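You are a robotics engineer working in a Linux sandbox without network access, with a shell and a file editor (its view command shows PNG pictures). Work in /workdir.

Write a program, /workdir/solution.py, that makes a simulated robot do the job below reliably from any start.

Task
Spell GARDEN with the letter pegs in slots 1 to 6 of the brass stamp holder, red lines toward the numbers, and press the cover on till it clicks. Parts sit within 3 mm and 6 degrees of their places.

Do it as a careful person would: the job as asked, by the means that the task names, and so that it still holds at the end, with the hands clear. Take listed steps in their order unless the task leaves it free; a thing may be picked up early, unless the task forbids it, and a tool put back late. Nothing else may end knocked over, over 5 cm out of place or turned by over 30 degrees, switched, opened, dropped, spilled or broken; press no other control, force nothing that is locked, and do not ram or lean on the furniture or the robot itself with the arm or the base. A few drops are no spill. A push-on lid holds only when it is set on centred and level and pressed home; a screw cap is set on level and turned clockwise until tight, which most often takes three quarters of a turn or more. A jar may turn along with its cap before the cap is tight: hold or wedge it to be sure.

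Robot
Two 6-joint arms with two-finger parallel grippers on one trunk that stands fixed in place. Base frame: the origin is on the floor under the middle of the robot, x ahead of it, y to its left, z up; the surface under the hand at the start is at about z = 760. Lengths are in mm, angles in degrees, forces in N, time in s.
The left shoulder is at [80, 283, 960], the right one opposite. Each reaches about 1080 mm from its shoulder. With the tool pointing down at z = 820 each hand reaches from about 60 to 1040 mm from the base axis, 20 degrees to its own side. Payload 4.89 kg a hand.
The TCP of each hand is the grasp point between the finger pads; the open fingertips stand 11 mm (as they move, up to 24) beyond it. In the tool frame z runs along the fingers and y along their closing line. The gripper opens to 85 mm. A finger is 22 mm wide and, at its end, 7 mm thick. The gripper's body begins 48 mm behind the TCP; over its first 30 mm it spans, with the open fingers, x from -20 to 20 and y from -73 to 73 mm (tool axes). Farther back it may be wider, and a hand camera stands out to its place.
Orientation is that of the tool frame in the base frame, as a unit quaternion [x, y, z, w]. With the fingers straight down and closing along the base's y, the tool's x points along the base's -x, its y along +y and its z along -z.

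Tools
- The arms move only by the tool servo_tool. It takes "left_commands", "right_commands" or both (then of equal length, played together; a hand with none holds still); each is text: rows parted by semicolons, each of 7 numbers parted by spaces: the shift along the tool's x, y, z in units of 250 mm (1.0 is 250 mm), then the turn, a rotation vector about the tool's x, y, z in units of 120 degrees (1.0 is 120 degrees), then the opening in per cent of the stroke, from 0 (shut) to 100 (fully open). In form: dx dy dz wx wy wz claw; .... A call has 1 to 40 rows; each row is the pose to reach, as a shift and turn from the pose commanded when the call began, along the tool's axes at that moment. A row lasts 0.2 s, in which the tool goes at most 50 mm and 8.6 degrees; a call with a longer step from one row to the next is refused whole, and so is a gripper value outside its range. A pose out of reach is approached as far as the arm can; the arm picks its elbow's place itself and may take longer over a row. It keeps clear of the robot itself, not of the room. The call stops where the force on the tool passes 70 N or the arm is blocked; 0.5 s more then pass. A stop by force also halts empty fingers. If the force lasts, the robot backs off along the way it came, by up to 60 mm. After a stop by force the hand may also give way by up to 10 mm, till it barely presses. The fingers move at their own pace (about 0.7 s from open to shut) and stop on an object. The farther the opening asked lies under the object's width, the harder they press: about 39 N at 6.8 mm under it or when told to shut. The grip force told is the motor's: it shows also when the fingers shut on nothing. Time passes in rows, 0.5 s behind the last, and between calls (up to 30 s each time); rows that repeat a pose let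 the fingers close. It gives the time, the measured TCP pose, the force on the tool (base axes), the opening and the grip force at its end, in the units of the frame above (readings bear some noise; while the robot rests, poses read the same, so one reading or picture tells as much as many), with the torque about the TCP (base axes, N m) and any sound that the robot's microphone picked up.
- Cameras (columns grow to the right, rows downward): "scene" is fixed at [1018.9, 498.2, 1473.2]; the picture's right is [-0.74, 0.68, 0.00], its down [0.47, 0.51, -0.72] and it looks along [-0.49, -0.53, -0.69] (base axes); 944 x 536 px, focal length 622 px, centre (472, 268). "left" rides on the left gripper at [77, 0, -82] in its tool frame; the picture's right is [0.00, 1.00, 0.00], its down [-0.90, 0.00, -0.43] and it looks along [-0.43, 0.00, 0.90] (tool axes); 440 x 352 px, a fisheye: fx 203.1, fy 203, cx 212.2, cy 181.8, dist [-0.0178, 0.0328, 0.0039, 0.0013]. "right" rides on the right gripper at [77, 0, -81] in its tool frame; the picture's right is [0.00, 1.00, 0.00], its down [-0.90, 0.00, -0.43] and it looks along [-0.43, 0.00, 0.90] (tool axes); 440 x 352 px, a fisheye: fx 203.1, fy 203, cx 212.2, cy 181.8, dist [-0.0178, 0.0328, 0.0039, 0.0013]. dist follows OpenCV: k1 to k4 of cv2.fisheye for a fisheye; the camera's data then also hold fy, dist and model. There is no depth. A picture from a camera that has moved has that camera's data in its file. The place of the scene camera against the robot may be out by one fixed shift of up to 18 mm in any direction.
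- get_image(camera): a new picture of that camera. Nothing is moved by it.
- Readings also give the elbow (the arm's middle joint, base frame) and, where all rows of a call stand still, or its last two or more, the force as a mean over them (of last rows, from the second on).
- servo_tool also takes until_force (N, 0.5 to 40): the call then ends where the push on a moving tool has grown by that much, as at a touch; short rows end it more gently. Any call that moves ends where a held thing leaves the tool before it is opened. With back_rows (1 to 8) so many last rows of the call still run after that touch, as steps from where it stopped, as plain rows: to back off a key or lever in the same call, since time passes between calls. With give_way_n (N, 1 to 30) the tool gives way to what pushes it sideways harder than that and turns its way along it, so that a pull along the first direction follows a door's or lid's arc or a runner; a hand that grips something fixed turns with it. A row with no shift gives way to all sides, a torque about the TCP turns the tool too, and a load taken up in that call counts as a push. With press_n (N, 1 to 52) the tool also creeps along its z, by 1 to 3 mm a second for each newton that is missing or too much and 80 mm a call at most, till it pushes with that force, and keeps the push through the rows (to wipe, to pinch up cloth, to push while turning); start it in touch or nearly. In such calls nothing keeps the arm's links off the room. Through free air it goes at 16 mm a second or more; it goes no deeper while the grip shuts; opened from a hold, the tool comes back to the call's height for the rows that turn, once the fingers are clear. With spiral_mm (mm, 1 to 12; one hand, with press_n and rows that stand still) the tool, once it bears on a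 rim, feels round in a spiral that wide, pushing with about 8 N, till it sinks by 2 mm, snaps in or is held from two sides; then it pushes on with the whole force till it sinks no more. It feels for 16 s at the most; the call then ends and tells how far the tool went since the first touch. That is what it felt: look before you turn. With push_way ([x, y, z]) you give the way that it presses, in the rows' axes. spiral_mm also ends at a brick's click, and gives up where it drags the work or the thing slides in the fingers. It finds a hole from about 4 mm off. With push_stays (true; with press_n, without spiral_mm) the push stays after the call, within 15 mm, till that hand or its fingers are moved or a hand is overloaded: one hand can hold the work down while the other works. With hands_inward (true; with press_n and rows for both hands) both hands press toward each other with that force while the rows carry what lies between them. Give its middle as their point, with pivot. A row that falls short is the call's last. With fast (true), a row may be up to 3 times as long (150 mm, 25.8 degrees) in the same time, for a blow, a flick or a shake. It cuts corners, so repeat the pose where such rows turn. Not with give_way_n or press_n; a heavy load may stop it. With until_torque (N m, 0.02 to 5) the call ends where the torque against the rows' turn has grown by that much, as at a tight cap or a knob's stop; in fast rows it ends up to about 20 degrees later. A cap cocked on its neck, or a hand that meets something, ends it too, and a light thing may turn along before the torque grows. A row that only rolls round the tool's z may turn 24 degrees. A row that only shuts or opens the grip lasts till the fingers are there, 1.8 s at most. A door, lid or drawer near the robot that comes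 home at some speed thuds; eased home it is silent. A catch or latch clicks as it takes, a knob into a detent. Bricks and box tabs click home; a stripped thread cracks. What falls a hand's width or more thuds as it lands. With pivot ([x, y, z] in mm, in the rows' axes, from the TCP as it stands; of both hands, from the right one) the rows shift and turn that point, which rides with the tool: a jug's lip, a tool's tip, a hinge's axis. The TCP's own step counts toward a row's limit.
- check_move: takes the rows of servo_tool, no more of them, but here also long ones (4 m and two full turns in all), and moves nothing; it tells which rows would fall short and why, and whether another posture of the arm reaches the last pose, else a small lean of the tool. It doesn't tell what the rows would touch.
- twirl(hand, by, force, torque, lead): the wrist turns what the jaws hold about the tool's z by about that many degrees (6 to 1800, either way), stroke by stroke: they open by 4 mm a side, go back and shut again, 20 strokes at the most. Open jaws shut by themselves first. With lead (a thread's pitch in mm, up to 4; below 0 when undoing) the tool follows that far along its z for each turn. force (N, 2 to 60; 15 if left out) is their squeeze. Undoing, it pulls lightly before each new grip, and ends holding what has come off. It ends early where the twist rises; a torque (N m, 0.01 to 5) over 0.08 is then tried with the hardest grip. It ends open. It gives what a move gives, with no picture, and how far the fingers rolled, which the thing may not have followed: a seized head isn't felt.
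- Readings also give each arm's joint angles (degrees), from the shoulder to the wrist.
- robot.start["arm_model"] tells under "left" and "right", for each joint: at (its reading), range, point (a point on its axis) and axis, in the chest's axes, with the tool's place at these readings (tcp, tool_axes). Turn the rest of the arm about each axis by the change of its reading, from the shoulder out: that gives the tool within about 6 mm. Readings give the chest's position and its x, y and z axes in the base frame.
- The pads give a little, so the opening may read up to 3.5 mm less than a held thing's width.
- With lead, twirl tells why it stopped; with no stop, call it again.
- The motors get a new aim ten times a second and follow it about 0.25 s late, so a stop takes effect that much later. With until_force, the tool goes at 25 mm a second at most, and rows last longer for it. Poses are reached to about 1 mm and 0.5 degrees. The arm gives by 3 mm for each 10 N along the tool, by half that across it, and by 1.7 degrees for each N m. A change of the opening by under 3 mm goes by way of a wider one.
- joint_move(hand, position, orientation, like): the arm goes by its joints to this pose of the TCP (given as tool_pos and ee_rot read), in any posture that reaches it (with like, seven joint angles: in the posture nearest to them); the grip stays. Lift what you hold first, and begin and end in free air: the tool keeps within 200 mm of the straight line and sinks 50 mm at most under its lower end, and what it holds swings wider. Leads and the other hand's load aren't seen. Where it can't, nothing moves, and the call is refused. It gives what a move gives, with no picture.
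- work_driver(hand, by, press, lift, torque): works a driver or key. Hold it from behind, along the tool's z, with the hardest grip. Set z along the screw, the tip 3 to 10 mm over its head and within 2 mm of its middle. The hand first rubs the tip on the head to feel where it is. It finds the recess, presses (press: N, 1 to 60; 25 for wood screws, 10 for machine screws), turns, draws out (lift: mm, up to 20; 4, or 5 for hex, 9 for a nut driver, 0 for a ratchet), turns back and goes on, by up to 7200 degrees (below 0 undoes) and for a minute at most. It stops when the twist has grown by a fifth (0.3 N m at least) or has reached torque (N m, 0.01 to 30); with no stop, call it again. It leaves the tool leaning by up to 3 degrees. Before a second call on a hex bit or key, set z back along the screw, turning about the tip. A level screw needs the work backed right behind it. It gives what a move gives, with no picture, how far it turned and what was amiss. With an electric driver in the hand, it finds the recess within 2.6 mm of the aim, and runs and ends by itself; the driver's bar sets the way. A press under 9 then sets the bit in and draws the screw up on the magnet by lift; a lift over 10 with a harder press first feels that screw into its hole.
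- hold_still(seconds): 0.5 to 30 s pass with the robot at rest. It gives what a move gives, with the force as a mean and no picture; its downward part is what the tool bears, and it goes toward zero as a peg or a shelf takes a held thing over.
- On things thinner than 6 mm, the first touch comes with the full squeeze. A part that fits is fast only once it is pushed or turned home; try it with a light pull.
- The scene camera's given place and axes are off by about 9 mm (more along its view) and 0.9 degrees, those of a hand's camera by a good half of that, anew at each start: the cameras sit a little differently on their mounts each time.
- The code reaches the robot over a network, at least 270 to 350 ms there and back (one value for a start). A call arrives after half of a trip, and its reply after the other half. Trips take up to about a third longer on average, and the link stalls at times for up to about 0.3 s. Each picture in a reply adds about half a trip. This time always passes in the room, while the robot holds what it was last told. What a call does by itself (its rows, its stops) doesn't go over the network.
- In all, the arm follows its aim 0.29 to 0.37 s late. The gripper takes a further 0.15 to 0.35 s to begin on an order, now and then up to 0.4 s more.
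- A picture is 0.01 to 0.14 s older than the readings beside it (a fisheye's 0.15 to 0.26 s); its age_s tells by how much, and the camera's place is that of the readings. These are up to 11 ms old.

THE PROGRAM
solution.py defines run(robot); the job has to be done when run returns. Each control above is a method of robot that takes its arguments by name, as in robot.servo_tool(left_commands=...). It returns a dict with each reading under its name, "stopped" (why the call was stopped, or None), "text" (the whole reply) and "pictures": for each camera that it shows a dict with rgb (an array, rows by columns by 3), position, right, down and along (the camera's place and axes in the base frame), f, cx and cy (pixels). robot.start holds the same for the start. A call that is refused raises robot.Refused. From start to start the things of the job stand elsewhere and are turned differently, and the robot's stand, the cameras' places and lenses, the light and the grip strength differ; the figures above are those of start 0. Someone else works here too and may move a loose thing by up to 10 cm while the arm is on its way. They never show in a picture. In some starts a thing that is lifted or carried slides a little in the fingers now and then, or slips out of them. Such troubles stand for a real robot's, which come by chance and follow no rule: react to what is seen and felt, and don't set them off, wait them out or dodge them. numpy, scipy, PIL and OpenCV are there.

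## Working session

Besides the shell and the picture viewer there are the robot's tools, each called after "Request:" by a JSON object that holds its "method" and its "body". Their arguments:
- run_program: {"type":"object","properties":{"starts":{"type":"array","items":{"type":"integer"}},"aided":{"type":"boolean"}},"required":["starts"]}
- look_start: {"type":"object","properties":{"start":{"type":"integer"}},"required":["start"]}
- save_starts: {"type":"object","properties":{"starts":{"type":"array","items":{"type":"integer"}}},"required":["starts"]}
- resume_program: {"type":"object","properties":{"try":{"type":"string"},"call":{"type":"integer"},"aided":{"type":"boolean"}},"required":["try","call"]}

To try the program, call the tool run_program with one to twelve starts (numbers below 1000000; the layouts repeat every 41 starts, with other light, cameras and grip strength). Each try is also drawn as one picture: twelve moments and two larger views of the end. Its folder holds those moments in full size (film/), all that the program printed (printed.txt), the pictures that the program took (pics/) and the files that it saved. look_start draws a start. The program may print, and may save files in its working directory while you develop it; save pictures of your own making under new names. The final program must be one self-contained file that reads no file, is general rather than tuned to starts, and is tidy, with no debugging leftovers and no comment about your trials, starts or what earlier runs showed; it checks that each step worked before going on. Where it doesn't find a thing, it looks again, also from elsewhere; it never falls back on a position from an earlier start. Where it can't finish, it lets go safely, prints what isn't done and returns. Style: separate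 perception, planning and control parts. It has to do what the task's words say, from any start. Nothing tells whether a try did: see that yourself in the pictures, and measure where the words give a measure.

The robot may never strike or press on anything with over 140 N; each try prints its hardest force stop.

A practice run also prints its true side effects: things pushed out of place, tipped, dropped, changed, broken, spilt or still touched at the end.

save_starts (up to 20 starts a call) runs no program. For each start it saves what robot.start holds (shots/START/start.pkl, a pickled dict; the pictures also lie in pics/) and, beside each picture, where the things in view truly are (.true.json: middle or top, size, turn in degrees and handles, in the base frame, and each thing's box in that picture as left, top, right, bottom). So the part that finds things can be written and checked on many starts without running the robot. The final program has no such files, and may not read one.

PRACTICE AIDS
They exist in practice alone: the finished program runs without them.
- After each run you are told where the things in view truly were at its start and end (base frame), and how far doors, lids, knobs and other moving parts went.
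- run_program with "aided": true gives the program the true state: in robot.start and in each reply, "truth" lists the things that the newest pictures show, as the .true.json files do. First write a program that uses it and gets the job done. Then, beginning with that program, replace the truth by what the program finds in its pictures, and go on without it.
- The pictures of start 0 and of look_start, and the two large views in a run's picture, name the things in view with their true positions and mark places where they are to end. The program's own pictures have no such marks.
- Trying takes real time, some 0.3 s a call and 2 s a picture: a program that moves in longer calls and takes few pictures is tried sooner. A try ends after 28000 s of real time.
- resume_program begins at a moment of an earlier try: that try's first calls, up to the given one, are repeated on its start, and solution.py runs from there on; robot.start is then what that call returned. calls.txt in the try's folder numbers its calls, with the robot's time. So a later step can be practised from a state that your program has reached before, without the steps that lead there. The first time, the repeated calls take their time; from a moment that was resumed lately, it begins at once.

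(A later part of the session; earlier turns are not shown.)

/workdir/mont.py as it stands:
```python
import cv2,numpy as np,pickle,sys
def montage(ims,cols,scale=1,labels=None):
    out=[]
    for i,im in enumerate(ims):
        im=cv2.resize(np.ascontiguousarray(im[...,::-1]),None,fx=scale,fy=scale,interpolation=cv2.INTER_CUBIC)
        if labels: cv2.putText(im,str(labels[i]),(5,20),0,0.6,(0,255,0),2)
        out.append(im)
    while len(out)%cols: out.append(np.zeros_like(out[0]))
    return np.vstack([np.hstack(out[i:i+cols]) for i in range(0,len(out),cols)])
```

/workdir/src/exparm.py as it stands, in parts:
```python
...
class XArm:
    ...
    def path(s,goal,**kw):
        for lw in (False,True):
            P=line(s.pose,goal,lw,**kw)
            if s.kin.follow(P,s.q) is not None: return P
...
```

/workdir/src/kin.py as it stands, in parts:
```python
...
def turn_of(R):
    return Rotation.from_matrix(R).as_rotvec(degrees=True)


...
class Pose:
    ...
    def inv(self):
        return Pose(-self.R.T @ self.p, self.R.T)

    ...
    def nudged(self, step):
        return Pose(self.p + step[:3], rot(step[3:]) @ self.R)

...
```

Request:
{"method": "run_program", "body": {"starts": [0,36,13,22]}}

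```text
start 0: the program ran to its end; ended at 99 s after 57 calls; force stops 0; side effects: none; picture: runs/006_start0/film.png
truly, at the start (base frame, mm): stamp holder middle [720.0, -21.0, 777.0], turned -105.0 degrees; letter g peg middle [828.0, 206.0, 773.0], turned -172.0 degrees; letter a peg middle [733.0, 104.0, 770.0], turned 60.0 degrees; letter r peg middle [641.0, -420.0, 778.0], turned 174.0 degrees; letter d peg middle [647.0, 323.0, 786.0], turned 104.0 degrees; letter e peg middle [628.0, 158.0, 786.0], turned -81.0 degrees; letter n peg middle [623.0, -198.0, 786.0], turned -52.0 degrees; clear cover middle [713.0, -245.0, 793.0], turned -93.0 degrees; letter t peg middle [671.0, 269.0, 786.0], turned 3.0 degrees; letter s peg middle [738.0, 245.0, 786.0], turned -176.0 degrees; first letter board middle [681.0, 238.0, 764.0], turned -81.0 degrees; letter b peg middle [613.0, -240.0, 786.0], turned 90.0 degrees; second letter board middle [668.0, -243.0, 764.0], turned -93.0 degrees
truly, at the end (base frame, mm): stamp holder middle [720.0, -21.0, 777.0], turned -105.0 degrees; letter g peg middle [828.0, 206.0, 773.0], turned -172.0 degrees; letter a peg middle [733.0, 104.0, 770.0], turned 60.0 degrees; letter r peg middle [641.0, -420.0, 778.0], turned 174.0 degrees; letter d peg middle [647.0, 323.0, 786.0], turned 104.0 degrees; letter e peg middle [628.0, 158.0, 786.0], turned -81.0 degrees; letter n peg middle [623.0, -198.0, 786.0], turned -52.0 degrees; clear cover middle [713.0, -245.0, 793.0], turned -93.0 degrees; letter b peg middle [613.0, -240.0, 786.0], turned 90.0 degrees; letter t peg middle [671.0, 269.0, 786.0], turned 3.0 degrees; second letter board middle [668.0, -243.0, 764.0], turned -93.0 degrees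; first letter board middle [681.0, 238.0, 764.0], turned -81.0 degrees; letter s peg middle [738.0, 245.0, 786.0], turned -176.0 degrees; white tag middle [840.0, -610.0, 760.0], turned -96.0 degrees
truly, parts that move: heat tool switch slides from 0 (shut) to 12 (open) mm: 0 at the start, 0 to 0 on the way, 0 at the end
.6, -0.3, 0.3] w 85.2 0.0 stop None real 8.9
left n 3 t 53.7 p [577.3 599.9 940.1] err [ 0.3 -0.1  0.1] [0. 0. 0.] F [0.3, 0.0, -0.3] w 85.2 0.1 stop None real 5.3
  snap s500,600 real 2.9 drift [-0.4  0.2 -0.1]
left n 6 t 57.5 p [765.8 598.8 941.7] err [-1.2 -1.2  1.7] [0. 0. 0.] F [-0.5, -0.6, 0.1] w 85.2 0.1 stop None real 11.1
  snap s690,600 real 4.7 drift [-0.3  0.6 -0. ]
left n 5 t 61.1 p [766.  450.2 937.9] err [-1.   0.2 -2.1] [0.11 0.   0.  ] F [0.7, 0.4, -0.9] w 85.2 0.0 stop None real 8.3
  snap s690,450 real 2.9 drift [-0.2   0.16  0.1 ]
left n 6 t 64.0 p [578.5 451.2 939.5] err [ 1.5  1.2 -0.5] [ 0.11 -0.11  0.11] F [-0.4, -0.6, -1.2] w 85.2 0.0 stop None real 6.6
  snap s500,450 real 4.1 drift [ 0.06 -0.18  0.26]
left n 5 t 66.6 p [575.  299.9 940.2] err [-2.  -0.1  0.2] [0.23 0.   0.  ] F [-1.2, 0.0, 0.4] w 85.2 0.1 stop None real 6.1
  snap s500,300 real 3.0 drift [-0.4   0.53  0.01]
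left n 6 t 69.4 p [767.6 298.5 939. ] err [ 0.6 -1.5 -1. ] [-0.11  0.11  0.  ] F [0.3, -0.4, 0.5] w 85.2 0.0 stop None real 6.0
  snap s690,300 real 4.2 drift [-0.26  0.24 -0.25]
left n 5 t 72.1 p [767.9 151.3 941. ] err [0.9 1.3 1. ] [-0.11  0.    0.  ] F [-0.8, -0.5, -0.2] w 85.2 0.0 stop None real 4.7
  snap s690,150 real 2.9 drift [-0.4   0.14 -0.  ]
left n 6 t 75.0 p [576.1 150.1 938.8] err [-0.9  0.1 -1.2] [-0.11 -0.11  0.11] F [-0.2, 0.2, -0.6] w 85.2 0.1 stop None real 6.5
  snap s500,150 real 4.5 drift [0.06 0.49 0.15]
left n 8 t 78.3 p [750.6 -20.7 861.1] err [-0.34 -0.99  1.56] [ 0.11  0.23 -0.34] F [-0.4, -0.9, 0.0] w 85.2 0.0 stop None real 6.2
  snap h0,0 real 2.8 drift [-0.32  0.41  0.1 ]
NO PATH [753.38767335 -19.749      841.06847691]
left n 5 t 81.0 p [708.8 -19.  880.7] err [-0.44  0.69 -0.73] [-0.25 -0.17  0.07] F [-0.2, 0.0, 0.4] w 85.2 0.0 stop None real 5.0
  snap h0,-20 real 4.5 drift [-0.05 -0.09 -0.41]
left n 15 t 85.6 p [727.  -51.7 858.7] err [ 0.35 -0.45 -0.84] [0.32 0.03 0.14] F [-0.5, -0.2, -0.2] w 85.2 0.0 stop None real 9.8
  snap h-80,0 real 2.9 drift [ 1.67 -0.04 -0.03]
left n 19 t 91.1 p [725.3   3.6 860.6] err [ 0.93 -0.25  1.14] [-0.25  0.13  0.06] F [0.5, 0.2, 0.2] w 85.2 0.1 stop None real 11.0
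left n 4 t 93.0 p [723.    9.2 859.6] err [-1.1  -0.5   0.06] [ 0.15 -0.18 -0.3 ] F [0.4, 0.3, 0.8] w 85.2 0.1 stop None real 4.3
  snap h80,0 real 2.6 drift [-1.19 -1.51 -0.17]
[723.    9.2 859.6]
left n 13 t 99.3 p [ 499.   520.1 1000.4] err [-1.   0.1  0.4] [-0.34 -0.11  0.23] F [-0.6, -0.3, -0.2] w 85.2 0.1 stop None real 9.4

start 36: the program ran to its end; ended at 94 s after 59 calls; force stops 0; side effects: none; picture: runs/006_start36/film.png
truly, at the start (base frame, mm): stamp holder middle [630.0, 35.0, 777.0], turned -100.0 degrees; letter g peg middle [713.0, 377.0, 786.0], turned -68.0 degrees; letter a peg middle [568.0, 360.0, 786.0], turned -158.0 degrees; letter r peg middle [603.0, -276.0, 786.0], turned -107.0 degrees; letter d peg middle [637.0, 262.0, 786.0], turned -99.0 degrees; letter e peg middle [697.0, 165.0, 778.0], turned 176.0 degrees; letter n peg middle [624.0, -74.0, 778.0], turned 88.0 degrees; clear cover middle [521.0, -84.0, 785.0], turned 86.0 degrees; letter t peg middle [643.0, 354.0, 786.0], turned -6.0 degrees; letter b peg middle [575.0, -190.0, 786.0], turned 93.0 degrees; letter s peg middle [706.0, 320.0, 786.0], turned 175.0 degrees; first letter board middle [648.0, 322.0, 764.0], turned -90.0 degrees; second letter board middle [630.0, -190.0, 764.0], turned -90.0 degrees; square acrylic block middle [802.0, -122.0, 770.0], turned -77.0 degrees; long lettering stamp middle [802.0, -122.0, 764.0], turned 103.0 degrees
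truly, at the end (base frame, mm): stamp holder middle [630.0, 35.0, 777.0], turned -100.0 degrees; letter g peg middle [713.0, 377.0, 786.0], turned -68.0 degrees; letter a peg middle [568.0, 360.0, 786.0], turned -158.0 degrees; letter r peg middle [603.0, -276.0, 786.0], turned -107.0 degrees; letter d peg middle [637.0, 262.0, 786.0], turned -99.0 degrees; letter e peg middle [697.0, 165.0, 778.0], turned 176.0 degrees; letter n peg middle [624.0, -74.0, 778.0], turned 88.0 degrees; clear cover middle [521.0, -84.0, 785.0], turned 86.0 degrees; letter t peg middle [643.0, 354.0, 786.0], turned -6.0 degrees; first letter board middle [648.0, 322.0, 764.0], turned -90.0 degrees; letter s peg middle [706.0, 320.0, 786.0], turned 175.0 degrees; white tag middle [790.0, -560.0, 760.0], turned -96.0 degrees; letter b peg middle [575.0, -190.0, 786.0], turned 93.0 degrees; second letter board middle [630.0, -190.0, 764.0], turned -90.0 degrees
truly, parts that move: heat tool switch slides from 0 (shut) to 12 (open) mm: 0 at the start, 0 to 0 on the way, 0 at the end
 0.3 -1. ] [0. 0. 0.] F [-1.2, 1.0, 0.0] w 85.2 0.0 stop None real 4.9
  snap s500,600 real 3.0 drift [-0.1  0.   0.2]
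left n 6 t 53.0 p [767.8 600.5 938.5] err [ 0.8  0.5 -1.5] [0.   0.11 0.  ] F [-0.8, 0.1, -0.6] w 85.2 0.0 stop None real 5.4
  snap s690,600 real 2.3 drift [-0.26  0.5  -0.35]
left n 5 t 55.5 p [765.5 447.3 942.3] err [-1.5 -2.7  2.3] [0. 0. 0.] F [0.2, -0.6, -0.5] w 85.2 0.0 stop None real 5.9
  snap s690,450 real 4.6 drift [-0.1  0.3  0.1]
left n 6 t 58.2 p [578.9 453.7 940. ] err [1.9 3.7 0. ] [ 0.   -0.11  0.  ] F [-1.0, -1.1, -0.1] w 85.2 0.0 stop None real 7.2
  snap s500,450 real 3.0 drift [-0.14  0.3   0.75]
left n 5 t 60.6 p [576.9 301.1 938. ] err [-0.1  1.1 -2. ] [0. 0. 0.] F [0.0, -0.3, 0.3] w 85.2 0.1 stop None real 6.5
  snap s500,300 real 4.0 drift [-0.2  0.4 -0.2]
left n 6 t 63.3 p [764.9 297.8 938.4] err [-2.1 -2.2 -1.6] [0.   0.11 0.  ] F [-0.7, 0.4, -0.4] w 85.2 0.1 stop None real 7.3
  snap s690,300 real 2.8 drift [-0.26  0.3   0.25]
left n 5 t 65.7 p [769.2 147.2 939.2] err [ 2.2 -2.8 -0.8] [0. 0. 0.] F [0.1, 0.9, -0.3] w 85.2 0.1 stop None real 5.2
  snap s690,150 real 4.7 drift [-0.3  0.4  0.2]
left n 6 t 68.4 p [574.6 149.9 941.3] err [-2.4 -0.1  1.3] [ 0.   -0.11  0.  ] F [0.2, 0.0, -0.9] w 85.2 0.0 stop None real 6.7
  snap s500,150 real 2.9 drift [0.16 0.3  0.45]
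left n 6 t 71.2 p [660.   34.8 860.6] err [-1.32 -1.36  0.99] [0. 0. 0.] F [0.0, 0.8, 0.2] w 85.2 0.1 stop None real 6.0
  snap h0,0 real 3.8 drift [-0.1  0.4  0.2]
left n 6 t 73.8 p [666.   38.7 839.5] err [ 2.25  2.54 -1.45] [ 0.09 -0.04 -0.14] F [-0.2, -0.3, -0.4] w 85.2 0.2 stop None real 5.8
  snap h0,25 real 2.7 drift [ 0.07 -0.02 -0.22]
left n 8 t 76.9 p [621.3  37.  882.1] err [1.74 0.86 0.48] [-0.11 -0.15 -0.02] F [-0.6, 0.3, -0.1] w 85.2 0.0 stop None real 6.8
  snap h0,-20 real 3.9 drift [ 0.07  0.57 -0.28]
left n 15 t 81.4 p [636.3   5.  858.7] err [-0.28  0.64 -0.91] [-0.18  0.15  0.14] F [0.5, -0.2, 0.4] w 85.2 0.1 stop None real 9.8
  snap h-80,0 real 2.9 drift [ 1.39 -0.82  0.09]
left n 19 t 86.6 p [634.   59.6 860.5] err [-0.49 -0.63  0.98] [ 0.31  0.17 -0.1 ] F [-0.5, 0.1, -0.4] w 85.2 0.2 stop None real 10.9
left n 4 t 88.4 p [634.1  66.  860.4] err [-0.2  -0.04  0.79] [ 0.07 -0.09  0.02] F [0.0, 0.4, -0.1] w 85.2 0.1 stop None real 4.6
  snap h80,0 real 2.9 drift [-1.65 -1.23 -0.18]
[634.1  66.  860.4]
left n 11 t 94.1 p [ 499.2  518.7 1000.1] err [-0.8 -1.3  0.1] [-0.46 -0.23  0.23] F [-0.5, 0.6, -0.5] w 85.2 0.0 stop None real 6.7

start 13: the program ran to its end; ended at 99 s after 59 calls; force stops 0; side effects: none; picture: runs/006_start13/film.png
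truly, at the start (base frame, mm): stamp holder middle [624.0, 72.0, 777.0], turned -28.0 degrees; letter g peg middle [716.0, 244.0, 786.0], turned -67.0 degrees; letter a peg middle [477.0, 305.0, 770.0], turned -4.0 degrees; letter r peg middle [534.0, -107.0, 786.0], turned -146.0 degrees; letter d peg middle [569.0, 299.0, 786.0], turned -169.0 degrees; letter e peg middle [555.0, 471.0, 770.0], turned 78.0 degrees; letter n peg middle [649.0, -92.0, 786.0], turned -165.0 degrees; clear cover middle [651.0, -237.0, 789.0], turned 111.0 degrees; letter b peg middle [569.0, -156.0, 786.0], turned 96.0 degrees; letter t peg middle [621.0, 348.0, 786.0], turned -2.0 degrees; second letter board middle [624.0, -154.0, 764.0], turned -87.0 degrees; first letter board middle [628.0, 316.0, 764.0], turned -86.0 degrees; letter s peg middle [686.0, 319.0, 786.0], turned 179.0 degrees; square acrylic block middle [802.0, -72.0, 770.0], turned -77.0 degrees; long lettering stamp middle [802.0, -72.0, 764.0], turned 103.0 degrees; ink pad lid middle [864.0, -178.0, 766.0], turned -4.0 degrees
truly, at the end (base frame, mm): stamp holder middle [566.0, 92.0, 777.0], turned -28.0 degrees; letter g peg middle [716.0, 244.0, 786.0], turned -67.0 degrees; letter a peg middle [477.0, 305.0, 770.0], turned -4.0 degrees; letter r peg middle [534.0, -107.0, 786.0], turned -146.0 degrees; letter d peg middle [569.0, 299.0, 786.0], turned -169.0 degrees; letter e peg middle [555.0, 471.0, 770.0], turned 78.0 degrees; letter n peg middle [649.0, -92.0, 786.0], turned -165.0 degrees; clear cover middle [651.0, -237.0, 789.0], turned 111.0 degrees; letter t peg middle [621.0, 348.0, 786.0], turned -2.0 degrees; first letter board middle [628.0, 316.0, 764.0], turned -86.0 degrees; letter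 s peg middle [686.0, 319.0, 786.0], turned 179.0 degrees; white tag middle [790.0, -510.0, 760.0], turned -96.0 degrees; letter b peg middle [569.0, -156.0, 786.0], turned 96.0 degrees; heat tool switch middle [910.0, -521.0, 820.0], slid to 0.0 (shut 0.0, open 12.0)
truly, parts that move: heat tool switch slides from 0 (shut) to 12 (open) mm: 0 at the start, 0 to 0 on the way, 0 at the end
0.] F [0.2, -1.2, -0.1] w 85.3 0.0 stop None real 5.8
  snap s500,600 real 3.4 drift [ 0.2 -0.3  0.1]
left n 6 t 55.7 p [768.2 598.  939.5] err [ 1.2 -2.  -0.5] [0.   0.11 0.  ] F [-0.6, -0.2, 0.3] w 85.3 0.0 stop None real 7.2
  snap s690,600 real 4.0 drift [0.04 0.2  0.14]
left n 5 t 58.2 p [766.4 454.1 937.9] err [-0.6  4.1 -2.1] [0. 0. 0.] F [0.2, 0.7, -0.5] w 85.3 0.2 stop None real 5.8
  snap s690,450 real 4.6 drift [ 0.2 -0.4  0.2]
left n 6 t 61.0 p [577.8 447.7 941.6] err [ 0.8 -2.3  1.6] [ 0.   -0.11  0.  ] F [0.0, -1.1, 0.2] w 85.3 0.0 stop None real 7.5
  snap s500,450 real 3.2 drift [ 0.46 -0.2   0.16]
left n 5 t 63.6 p [576.  300.1 938.6] err [-1.   0.1 -1.4] [0.23 0.   0.  ] F [0.5, 0.4, 0.6] w 85.3 0.0 stop None real 7.2
  snap s500,300 real 4.1 drift [0.1  0.32 0.1 ]
left n 6 t 66.4 p [765.7 300.8 939.1] err [-1.3  0.8 -0.9] [0.23 0.11 0.  ] F [-0.8, 0.3, -1.1] w 85.3 0.0 stop None real 6.2
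  snap s690,300 real 3.1 drift [-0.16  0.02  0.05]
left n 5 t 69.0 p [768.4 148.6 940.1] err [ 1.4 -1.4  0.1] [-0.34  0.    0.  ] F [-0.4, 0.3, 0.3] w 85.3 0.1 stop None real 6.1
  snap s690,150 real 4.0 drift [ 0.3  -0.29  0.9 ]
left n 6 t 71.8 p [577.6 150.  942.8] err [0.6 0.  2.8] [ 0.11 -0.11  0.  ] F [-0.8, -0.4, 0.0] w 85.3 0.1 stop None real 5.8
  snap s500,150 real 3.1 drift [ 0.36 -0.24  0.06]
left n 6 t 74.7 p [655.6  72.1 858. ] err [-0.58 -0.24 -1.68] [ 0.11 -0.11  0.  ] F [-0.1, 0.4, 1.1] w 85.3 0.1 stop None real 6.9
  snap h0,0 real 4.8 drift [ 0.06 -0.04  0.06]
left n 6 t 77.5 p [659.7  74.2 841.1] err [1.13 1.82 0.45] [-0.36  0.07 -0.04] F [0.4, 0.4, 0.3] w 85.3 0.0 stop None real 5.7
  snap h0,25 real 3.1 drift [ 0.32  0.01 -0.28]
left n 8 t 80.7 p [613.1  72.3 881.9] err [-1.24 -0.02 -0.08] [ 0.25 -0.04 -0.07] F [0.3, 0.3, -0.1] w 85.3 0.1 stop None real 6.6
  snap h0,-20 real 4.0 drift [0.28 0.18 0.13]
left n 15 t 85.3 p [630.   39.5 858.9] err [ 0.08 -0.87 -0.78] [-0.15 -0.18  0.23] F [0.0, -0.6, -0.9] w 85.3 0.0 stop None real 8.4
  snap h-80,0 real 2.7 drift [-0.06 -1.18  0.24]
left n 19 t 90.8 p [630.3  97.8 859.3] err [ 0.97  0.17 -0.31] [0.05 0.17 0.05] F [-0.2, -0.3, 0.2] w 85.3 0.1 stop None real 10.2
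left n 4 t 92.6 p [628.5 103.3 860.5] err [-0.75 -0.45  0.82] [ 0.01  0.16 -0.23] F [0.8, -0.2, -1.1] w 85.3 0.1 stop None real 4.5
  snap h80,0 real 3.2 drift [-1.32  0.47  0.28]
[628.5 103.3 860.5]
left n 11 t 98.4 p [497.9 519.2 999.8] err [-2.1 -0.8 -0.2] [-0.23 -0.34  0.  ] F [-0.1, -0.2, 1.0] w 85.3 0.1 stop None real 7.8

start 22: the program ran to its end; ended at 98 s after 59 calls; force stops 0; side effects: none; picture: runs/006_start22/film.png
truly, at the start (base frame, mm): stamp holder middle [675.0, -81.0, 777.0], turned 137.0 degrees; letter g peg middle [645.0, 277.0, 786.0], turned -84.0 degrees; letter a peg middle [821.0, 232.0, 773.0], turned -169.0 degrees; letter r peg middle [605.0, -340.0, 786.0], turned 90.0 degrees; letter d peg middle [541.0, 110.0, 773.0], turned 93.0 degrees; letter e peg middle [707.0, 105.0, 786.0], turned 56.0 degrees; letter n peg middle [534.0, -193.0, 770.0], turned 174.0 degrees; clear cover middle [730.0, -309.0, 793.0], turned -85.0 degrees; letter t peg middle [680.0, 231.0, 786.0], turned -6.0 degrees; letter s peg middle [743.0, 197.0, 786.0], turned 175.0 degrees; first letter board middle [685.0, 199.0, 764.0], turned -90.0 degrees; letter b peg middle [625.0, -290.0, 786.0], turned 93.0 degrees; second letter board middle [680.0, -290.0, 764.0], turned -90.0 degrees
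truly, at the end (base frame, mm): stamp holder middle [675.0, -81.0, 777.0], turned 137.0 degrees; letter g peg middle [645.0, 277.0, 786.0], turned -84.0 degrees; letter a peg middle [821.0, 232.0, 773.0], turned -169.0 degrees; letter r peg middle [605.0, -340.0, 786.0], turned 90.0 degrees; letter d peg middle [541.0, 110.0, 773.0], turned 93.0 degrees; letter e peg middle [707.0, 105.0, 786.0], turned 56.0 degrees; letter n peg middle [534.0, -193.0, 770.0], turned 174.0 degrees; clear cover middle [730.0, -309.0, 793.0], turned -85.0 degrees; letter b peg middle [625.0, -290.0, 786.0], turned 93.0 degrees; second letter board middle [680.0, -290.0, 764.0], turned -90.0 degrees; letter t peg middle [680.0, 231.0, 786.0], turned -6.0 degrees; white tag middle [840.0, -660.0, 760.0], turned -96.0 degrees; first letter board middle [685.0, 199.0, 764.0], turned -90.0 degrees
truly, parts that move: heat tool switch slides from 0 (shut) to 12 (open) mm: 0 at the start, 0 to 0 on the way, 0 at the end
] w 85.1 0.2 stop None real 5.6
  snap s500,600 real 2.5 drift [0.1 0.1 0.2]
left n 6 t 54.6 p [766.4 599.2 940.2] err [-0.6 -0.8  0.2] [0.   0.11 0.  ] F [-0.4, 0.8, -0.4] w 85.1 0.0 stop None real 5.1
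  snap s690,600 real 2.8 drift [-0.26  0.7  -0.05]
left n 5 t 57.1 p [768.1 451.  939.6] err [ 1.1  1.  -0.4] [0.23 0.   0.  ] F [-0.3, -0.3, -0.3] w 85.1 0.0 stop None real 7.7
  snap s690,450 real 4.6 drift [-0.2   0.23  0.1 ]
left n 6 t 59.9 p [575. 451. 939.] err [-2.  1. -1.] [ 0.23 -0.11  0.  ] F [-0.2, -0.5, -0.8] w 85.1 0.1 stop None real 5.8
  snap s500,450 real 2.9 drift [0.06 0.13 0.26]
left n 5 t 62.4 p [577.7 300.  941. ] err [0.7 0.  1. ] [-0.34  0.    0.  ] F [-0.1, 0.3, -0.4] w 85.1 0.2 stop None real 5.4
  snap s500,300 real 4.1 drift [ 0.2  -0.09  0.1 ]
left n 6 t 65.2 p [767.2 299.6 939. ] err [ 0.2 -0.4 -1. ] [ 0.   -0.11  0.11] F [0.2, -0.2, 0.2] w 85.1 0.0 stop None real 6.4
  snap s690,300 real 2.8 drift [-0.24  0.26 -0.04]
left n 5 t 67.7 p [766.7 150.4 940.1] err [-0.3  0.4  0.1] [ 0.11 -0.11  0.  ] F [0.2, -0.4, 0.3] w 85.1 0.0 stop None real 5.9
  snap s690,150 real 5.0 drift [-0.14  0.46 -0.04]
left n 6 t 70.5 p [576.6 149.4 941.4] err [-0.4 -0.6  1.4] [-0.11  0.34  0.11] F [0.0, -0.5, 0.3] w 85.1 0.1 stop None real 5.8
  snap s500,150 real 2.5 drift [ 0.01  0.29 -0.26]
left n 9 t 73.9 p [706.5 -79.6 858.1] err [-0.54  0.9  -1.31] [ 0.34  0.   -0.46] F [-1.2, -1.3, -0.6] w 85.1 0.1 stop None real 7.5
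  snap h0,0 real 4.6 drift [-0.4   0.27  0.  ]
left n 6 t 76.6 p [709.9 -80.5 840.9] err [ 0.58 -0.02  0.43] [-0.4  -0.18  0.32] F [1.0, 0.2, -0.8] w 85.1 0.1 stop None real 5.7
  snap h0,25 real 2.9 drift [-0.43  0.26 -0.31]
left n 8 t 79.8 p [664.6 -80.5 881.6] err [-0.7  -0.03 -0.08] [ 0.25 -0.04 -0.07] F [-0.6, -0.1, -0.2] w 85.1 0.0 stop None real 7.2
  snap h0,-20 real 4.4 drift [-0.1   0.29  0.08]
left n 15 t 84.3 p [ 680.9 -113.2  860.1] err [-0.15 -0.74  0.69] [-0.15 -0.18 -0.02] F [0.7, 0.4, -0.3] w 85.1 0.1 stop None real 9.2
  snap h-80,0 real 3.0 drift [-0.23 -0.3   0.34]
left n 19 t 89.7 p [681.2 -55.8 859.1] err [ 1.05 -0.36 -0.37] [0.01 0.02 0.08] F [-0.2, 0.3, -0.4] w 85.1 0.0 stop None real 9.6
left n 4 t 91.5 p [679.4 -49.4 859.5] err [-0.67 -0.04  0.09] [ 0.   0.  -0.3] F [0.9, 0.1, 0.8] w 85.1 0.0 stop None real 4.9
  snap h80,0 real 3.0 drift [-0.74  0.89 -0.3 ]
[679.4 -49.4 859.5]
left n 14 t 97.7 p [ 498.4  519.9 1000.8] err [-1.6 -0.1  0.8] [-0.34  0.34  0.46] F [-0.3, 0.8, 0.5] w 85.1 0.0 stop None real 8.7
```

```bash
cd /workdir; ls runs; cat runs/*start36/printed.txt
```

```text
004_start10
005_start0
006_start0
006_start13
006_start22
006_start36
left n 4 t 1.7 p [576.6 550.7 942. ] err [-0.4  0.7  2. ] [-0.11  0.    0.  ] F [0.0, 0.0, 0.0] w 85.2 0.1 stop None real 4.7
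right n 10 t 4.7 p [ 578.7 -452.2  939.9] err [ 1.7 -2.2 -0.1] [0.11 0.   0.  ] F [0.2, 0.0, 0.1] w 85.3 0.1 stop None real 6.1
  snap s500,-450 real 5.2 drift [ 0.14  0.66 -0.26]
right n 6 t 7.3 p [ 765.  -446.2  939. ] err [-2.   3.8 -1. ] [0.11 0.   0.  ] F [-0.3, 0.0, 0.4] w 85.3 0.0 stop None real 8.5
  snap s690,-450 real 4.0 drift [-0.06 -0.04  0.14]
right n 5 t 9.9 p [ 766.9 -298.5  942.3] err [-0.1  1.5  2.3] [-0.23  0.   -0.11] F [-0.4, 0.3, -1.7] w 85.3 0.1 stop None real 5.1
  snap s690,-300 real 3.3 drift [ 0.84  0.42 -0.35]
right n 6 t 12.5 p [ 575.  -303.5  941.1] err [-2.  -3.5  1.1] [-0.11 -0.11 -0.11] F [0.0, 0.6, 0.0] w 85.3 0.0 stop None real 8.3
  snap s500,-300 real 2.5 drift [ 0.3  -0.02 -0.2 ]
right n 5 t 14.9 p [ 580.2 -149.6  939.3] err [ 3.2  0.4 -0.7] [0.23 0.11 0.34] F [-0.8, -1.1, -0.3] w 85.3 0.0 stop None real 6.4
  snap s500,-150 real 3.1 drift [ 0.08  0.39 -0.21]
right n 6 t 17.7 p [ 763.5 -150.7  939.1] err [-3.5 -0.7 -0.9] [-0.23  0.11 -0.23] F [-0.6, -1.1, 0.7] w 85.3 0.0 stop None real 7.8
  snap s690,-150 real 2.9 drift [ 0.17 -0.14  0.19]
right n 5 t 20.3 p [766.6   2.1 937.7] err [-0.4  2.1 -2.3] [ 0.   -0.23  0.34] F [-0.4, -0.5, 0.3] w 85.3 0.0 stop None real 6.1
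  snap s690,0 real 4.8 drift [-0.14 -0.03 -0.14]
right n 6 t 23.1 p [ 5.782e+02 -9.000e-01  9.430e+02] err [ 1.2 -0.9  3. ] [ 0.11  0.23 -0.34] F [0.6, -0.8, -0.5] w 85.3 0.1 stop None real 5.8
  snap s500,0 real 2.8 drift [ 0.51 -0.11  0.03]
right n 5 t 25.5 p [659.7  34.7 859.4] err [-3.34  0.2  -0.59] [ 0.   -0.23  0.11] F [1.0, 0.1, -0.4] w 85.3 0.0 stop None real 6.3
  snap h0,0 real 4.0 drift [ 0.16 -0.15 -0.14]
right n 6 t 28.1 p [669.   33.2 841.7] err [ 3.52 -1.25  1.1 ] [-0.2  -0.04  0.16] F [0.0, 0.3, 0.3] w 85.3 0.0 stop None real 6.0
  snap h0,25 real 4.0 drift [ 0.61 -0.27 -0.96]
right n 8 t 31.2 p [620.7  37.1 881.1] err [-0.36  2.62 -1.47] [ 0.25  0.19 -0.07] F [-0.4, 0.9, 0.2] w 85.3 0.0 stop None real 6.8
  snap h0,-20 real 4.2 drift [-0.29 -0.32 -0.02]
right n 15 t 35.6 p [6.356e+02 2.000e-01 8.600e+02] err [ 0.36 -2.18  0.01] [0.   0.   0.14] F [-0.4, 1.1, -0.1] w 85.3 0.1 stop None real 9.5
  snap h-80,0 real 2.7 drift [-1.41 -1.29 -0.16]
right n 19 t 40.9 p [636.2  64.7 860.1] err [-0.    0.61  0.11] [-0.16  0.03 -0.15] F [0.1, 0.5, 0.5] w 85.3 0.0 stop None real 12.4
right n 3 t 42.5 p [637.2  67.6 860.2] err [0.97 0.15 0.21] [-0.16  0.01 -0.14] F [-0.3, 0.6, 0.2] w 85.3 0.1 stop None real 4.5
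  snap h80,0 real 3.3 drift [-0.93  1.82 -0.08]
[637.2  67.6 860.3]
right n 14 t 48.7 p [ 499.9 -518.7  999.9] err [-0.1  1.3 -0.1] [ 0.46 -0.11  0.34] F [1.4, 0.7, 0.3] w 85.3 0.1 stop None real 7.8
left n 3 t 50.3 p [576.4 600.3 939. ] err [-0.6  0.3 -1. ] [0. 0. 0.] F [-1.2, 1.0, 0.0] w 85.2 0.0 stop None real 4.9
  snap s500,600 real 3.0 drift [-0.1  0.   0.2]
left n 6 t 53.0 p [767.8 600.5 938.5] err [ 0.8  0.5 -1.5] [0.   0.11 0.  ] F [-0.8, 0.1, -0.6] w 85.2 0.0 stop None real 5.4
  snap s690,600 real 2.3 drift [-0.26  0.5  -0.35]
left n 5 t 55.5 p [765.5 447.3 942.3] err [-1.5 -2.7  2.3] [0. 0. 0.] F [0.2, -0.6, -0.5] w 85.2 0.0 stop None real 5.9
  snap s690,450 real 4.6 drift [-0.1  0.3  0.1]
left n 6 t 58.2 p [578.9 453.7 940. ] err [1.9 3.7 0. ] [ 0.   -0.11  0.  ] F [-1.0, -1.1, -0.1] w 85.2 0.0 stop None real 7.2
  snap s500,450 real 3.0 drift [-0.14  0.3   0.75]
left n 5 t 60.6 p [576.9 301.1 938. ] err [-0.1  1.1 -2. ] [0. 0. 0.] F [0.0, -0.3, 0.3] w 85.2 0.1 stop None real 6.5
  snap s500,300 real 4.0 drift [-0.2  0.4 -0.2]
left n 6 t 63.3 p [764.9 297.8 938.4] err [-2.1 -2.2 -1.6] [0.   0.11 0.  ] F [-0.7, 0.4, -0.4] w 85.2 0.1 stop None real 7.3
  snap s690,300 real 2.8 drift [-0.26  0.3   0.25]
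left n 5 t 65.7 p [769.2 147.2 939.2] err [ 2.2 -2.8 -0.8] [0. 0. 0.] F [0.1, 0.9, -0.3] w 85.2 0.1 stop None real 5.2
  snap s690,150 real 4.7 drift [-0.3  0.4  0.2]
left n 6 t 68.4 p [574.6 149.9 941.3] err [-2.4 -0.1  1.3] [ 0.   -0.11  0.  ] F [0.2, 0.0, -0.9] w 85.2 0.0 stop None real 6.7
  snap s500,150 real 2.9 drift [0.16 0.3  0.45]
left n 6 t 71.2 p [660.   34.8 860.6] err [-1.32 -1.36  0.99] [0. 0. 0.] F [0.0, 0.8, 0.2] w 85.2 0.1 stop None real 6.0
  snap h0,0 real 3.8 drift [-0.1  0.4  0.2]
left n 6 t 73.8 p [666.   38.7 839.5] err [ 2.25  2.54 -1.45] [ 0.09 -0.04 -0.14] F [-0.2, -0.3, -0.4] w 85.2 0.2 stop None real 5.8
  snap h0,25 real 2.7 drift [ 0.07 -0.02 -0.22]
left n 8 t 76.9 p [621.3  37.  882.1] err [1.74 0.86 0.48] [-0.11 -0.15 -0.02] F [-0.6, 0.3, -0.1] w 85.2 0.0 stop None real 6.8
  snap h0,-20 real 3.9 drift [ 0.07  0.57 -0.28]
left n 15 t 81.4 p [636.3   5.  858.7] err [-0.28  0.64 -0.91] [-0.18  0.15  0.14] F [0.5, -0.2, 0.4] w 85.2 0.1 stop None real 9.8
  snap h-80,0 real 2.9 drift [ 1.39 -0.82  0.09]
left n 19 t 86.6 p [634.   59.6 860.5] err [-0.49 -0.63  0.98] [ 0.31  0.17 -0.1 ] F [-0.5, 0.1, -0.4] w 85.2 0.2 stop None real 10.9
left n 4 t 88.4 p [634.1  66.  860.4] err [-0.2  -0.04  0.79] [ 0.07 -0.09  0.02] F [0.0, 0.4, -0.1] w 85.2 0.1 stop None real 4.6
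  snap h80,0 real 2.9 drift [-1.65 -1.23 -0.18]
[634.1  66.  860.4]
left n 11 t 94.1 p [ 499.2  518.7 1000.1] err [-0.8 -1.3  0.1] [-0.46 -0.23  0.23] F [-0.5, 0.6, -0.5] w 85.2 0.0 stop None real 6.7
```

```bash
cd /workdir; cat > t1.py <<'E'
import sys; sys.path.insert(0,'src')
from kin import *; import pickle
from scipy.optimize import least_squares
np.set_printoptions(precision=2,suppress=True)
for s in [0,13,22,36]:
    L=pickle.load(open(f'runs/006_start{s}/log.pkl','rb'))
    for side in ['left','right']:
        D=[(Pose(*l['pose']),Pose(l['pic']['position'],np.array([l['pic']['right'],l['pic']['down'],l['pic']['along']]).T)) for l in L if l['side']==side]
        M0=D[0][0].inv()@D[0][1]
        def f(x):
            M=M0.nudged(x[:6]); r=[]
            for t,c in D:
                m=t.nudged(x[6:])@M
                r+=list(m.p-c.p)+list(turn_of(m.R@c.R.T)*2)
            return np.array(r)
        o=least_squares(f,np.zeros(12)); M=M0.nudged(o.x[:6])
        print(s,side,M.p,turn_of(M.R),'b',o.x[6:],'res',o.fun.reshape(-1,6).std(0))
E
python3 t1.py; python3 -c "
from mont import *
L=pickle.load(open('runs/006_start36/log.pkl','rb'))
L=[l for l in L if l['tag'][0]=='s']
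L.sort(key=lambda l:tuple(map(int,l['tag'][1:].split(','))))
cv2.imwrite('tmp/a.png',montage([l['pic']['rgb'] for l in L],4,1.1,[l['tag'] for l in L]))
"
```

```text
0 left [ 77.     0.88 -80.87] [-19.92 -20.13  88.79] b [ 0.43 -1.13  0.4  -0.02  0.01  0.51] res [0.16 0.21 0.14 0.07 0.11 0.08]
0 right [ 76.9   -0.03 -81.44] [-19.99 -19.96  88.39] b [-1.28  0.01 -0.45 -0.06 -0.01  0.08] res [0.21 0.23 0.21 0.1  0.1  0.07]
13 left [ 76.79  -0.01 -81.44] [-19.96 -19.92  88.4 ] b [-0.57 -0.49 -0.04  0.06 -0.11 -0.03] res [0.18 0.22 0.23 0.07 0.1  0.05]
13 right [ 76.77  -0.24 -81.7 ] [-19.97 -20.    88.33] b [-0.37  1.13 -0.66  0.09 -0.02 -0.09] res [0.14 0.24 0.2  0.1  0.12 0.06]
22 left [ 76.95  -0.15 -81.04] [-19.92 -20.04  88.37] b [-0.64  0.13  0.38 -0.01 -0.01 -0.07] res [0.17 0.19 0.19 0.08 0.11 0.09]
22 right [ 76.76  -0.09 -80.87] [-20.   -20.05  88.34] b [ 0.08  0.76  0.11 -0.03  0.05 -0.1 ] res [0.17 0.2  0.26 0.08 0.14 0.05]
36 left [ 76.92   0.12 -81.41] [-19.98 -20.03  88.25] b [-0.01 -1.12 -0.13  0.11 -0.   -0.11] res [0.14 0.14 0.3  0.06 0.13 0.05]
36 right [ 76.75   0.15 -82.26] [-19.98 -19.96  88.39] b [-1.31  0.36 -1.48  0.05 -0.05  0.  ] res [0.24 0.27 0.18 0.08 0.1  0.1 ]
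```

View /workdir/tmp/a.png

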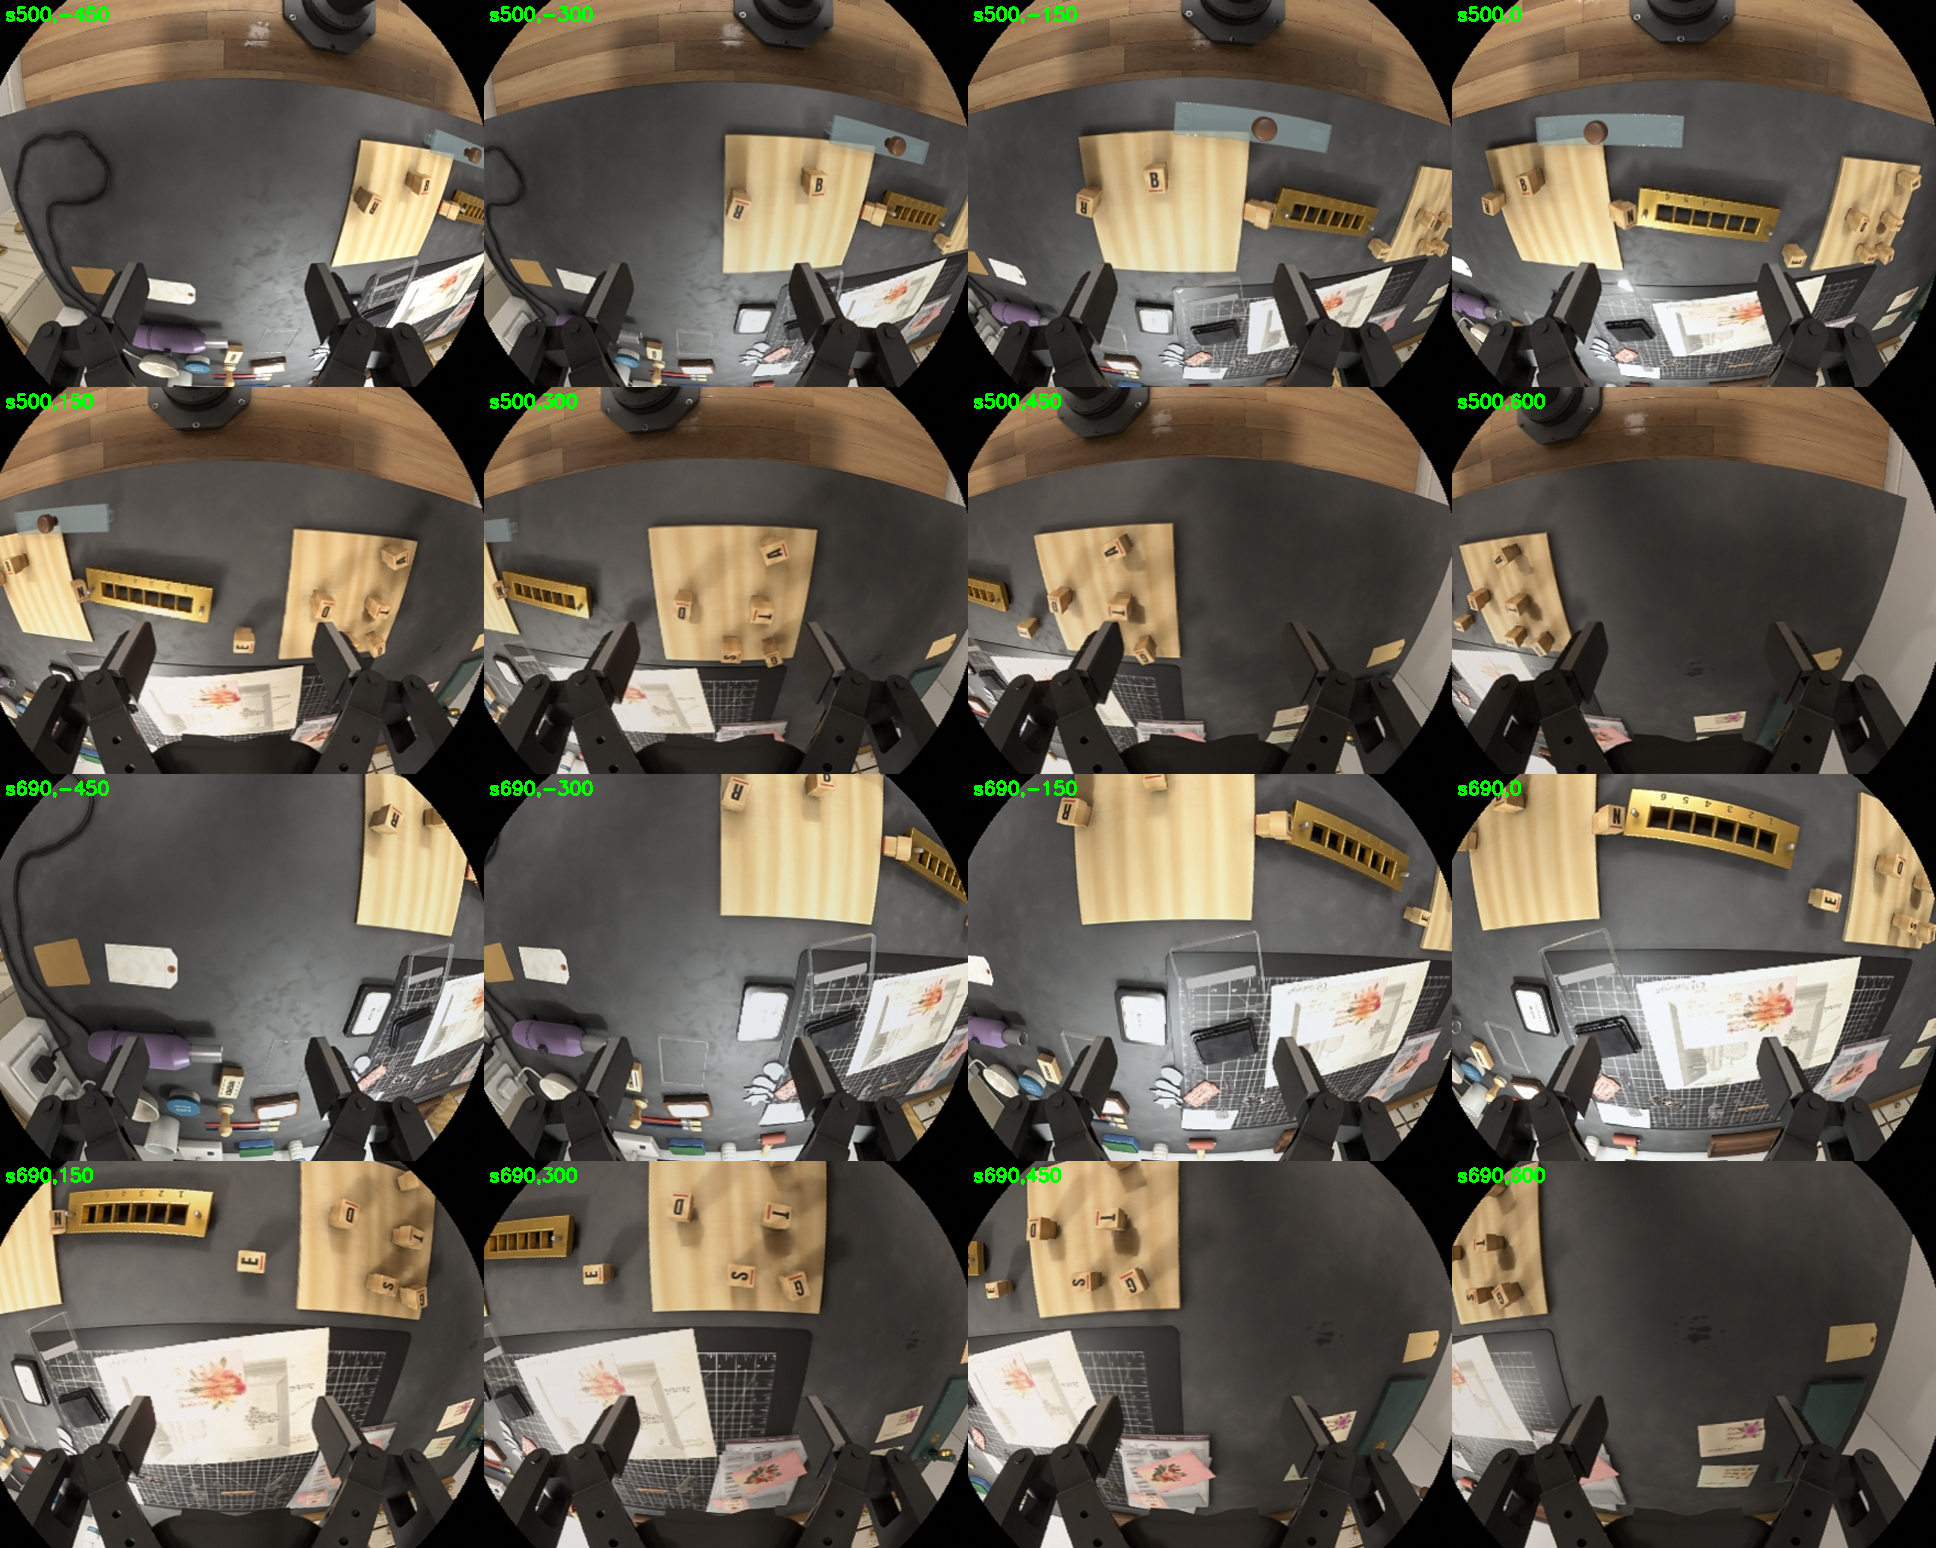

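```bash
cd /workdir; python3 -c "
from mont import *
ims=[];lab=[]
for s in [13,22,36]:
    L=pickle.load(open(f'runs/006_start{s}/log.pkl','rb'))
    L=[l for l in L if l['tag'][0]=='h']
    for l in L[:4]+L[7:9]: ims.append(l['pic']['rgb'][30:270,70:370]); lab.append(str(s)+l['side'][0]+l['tag'])
cv2.imwrite('tmp/a.png',montage(ims,6,1.08,lab))
"
```

```text
(no output)
```

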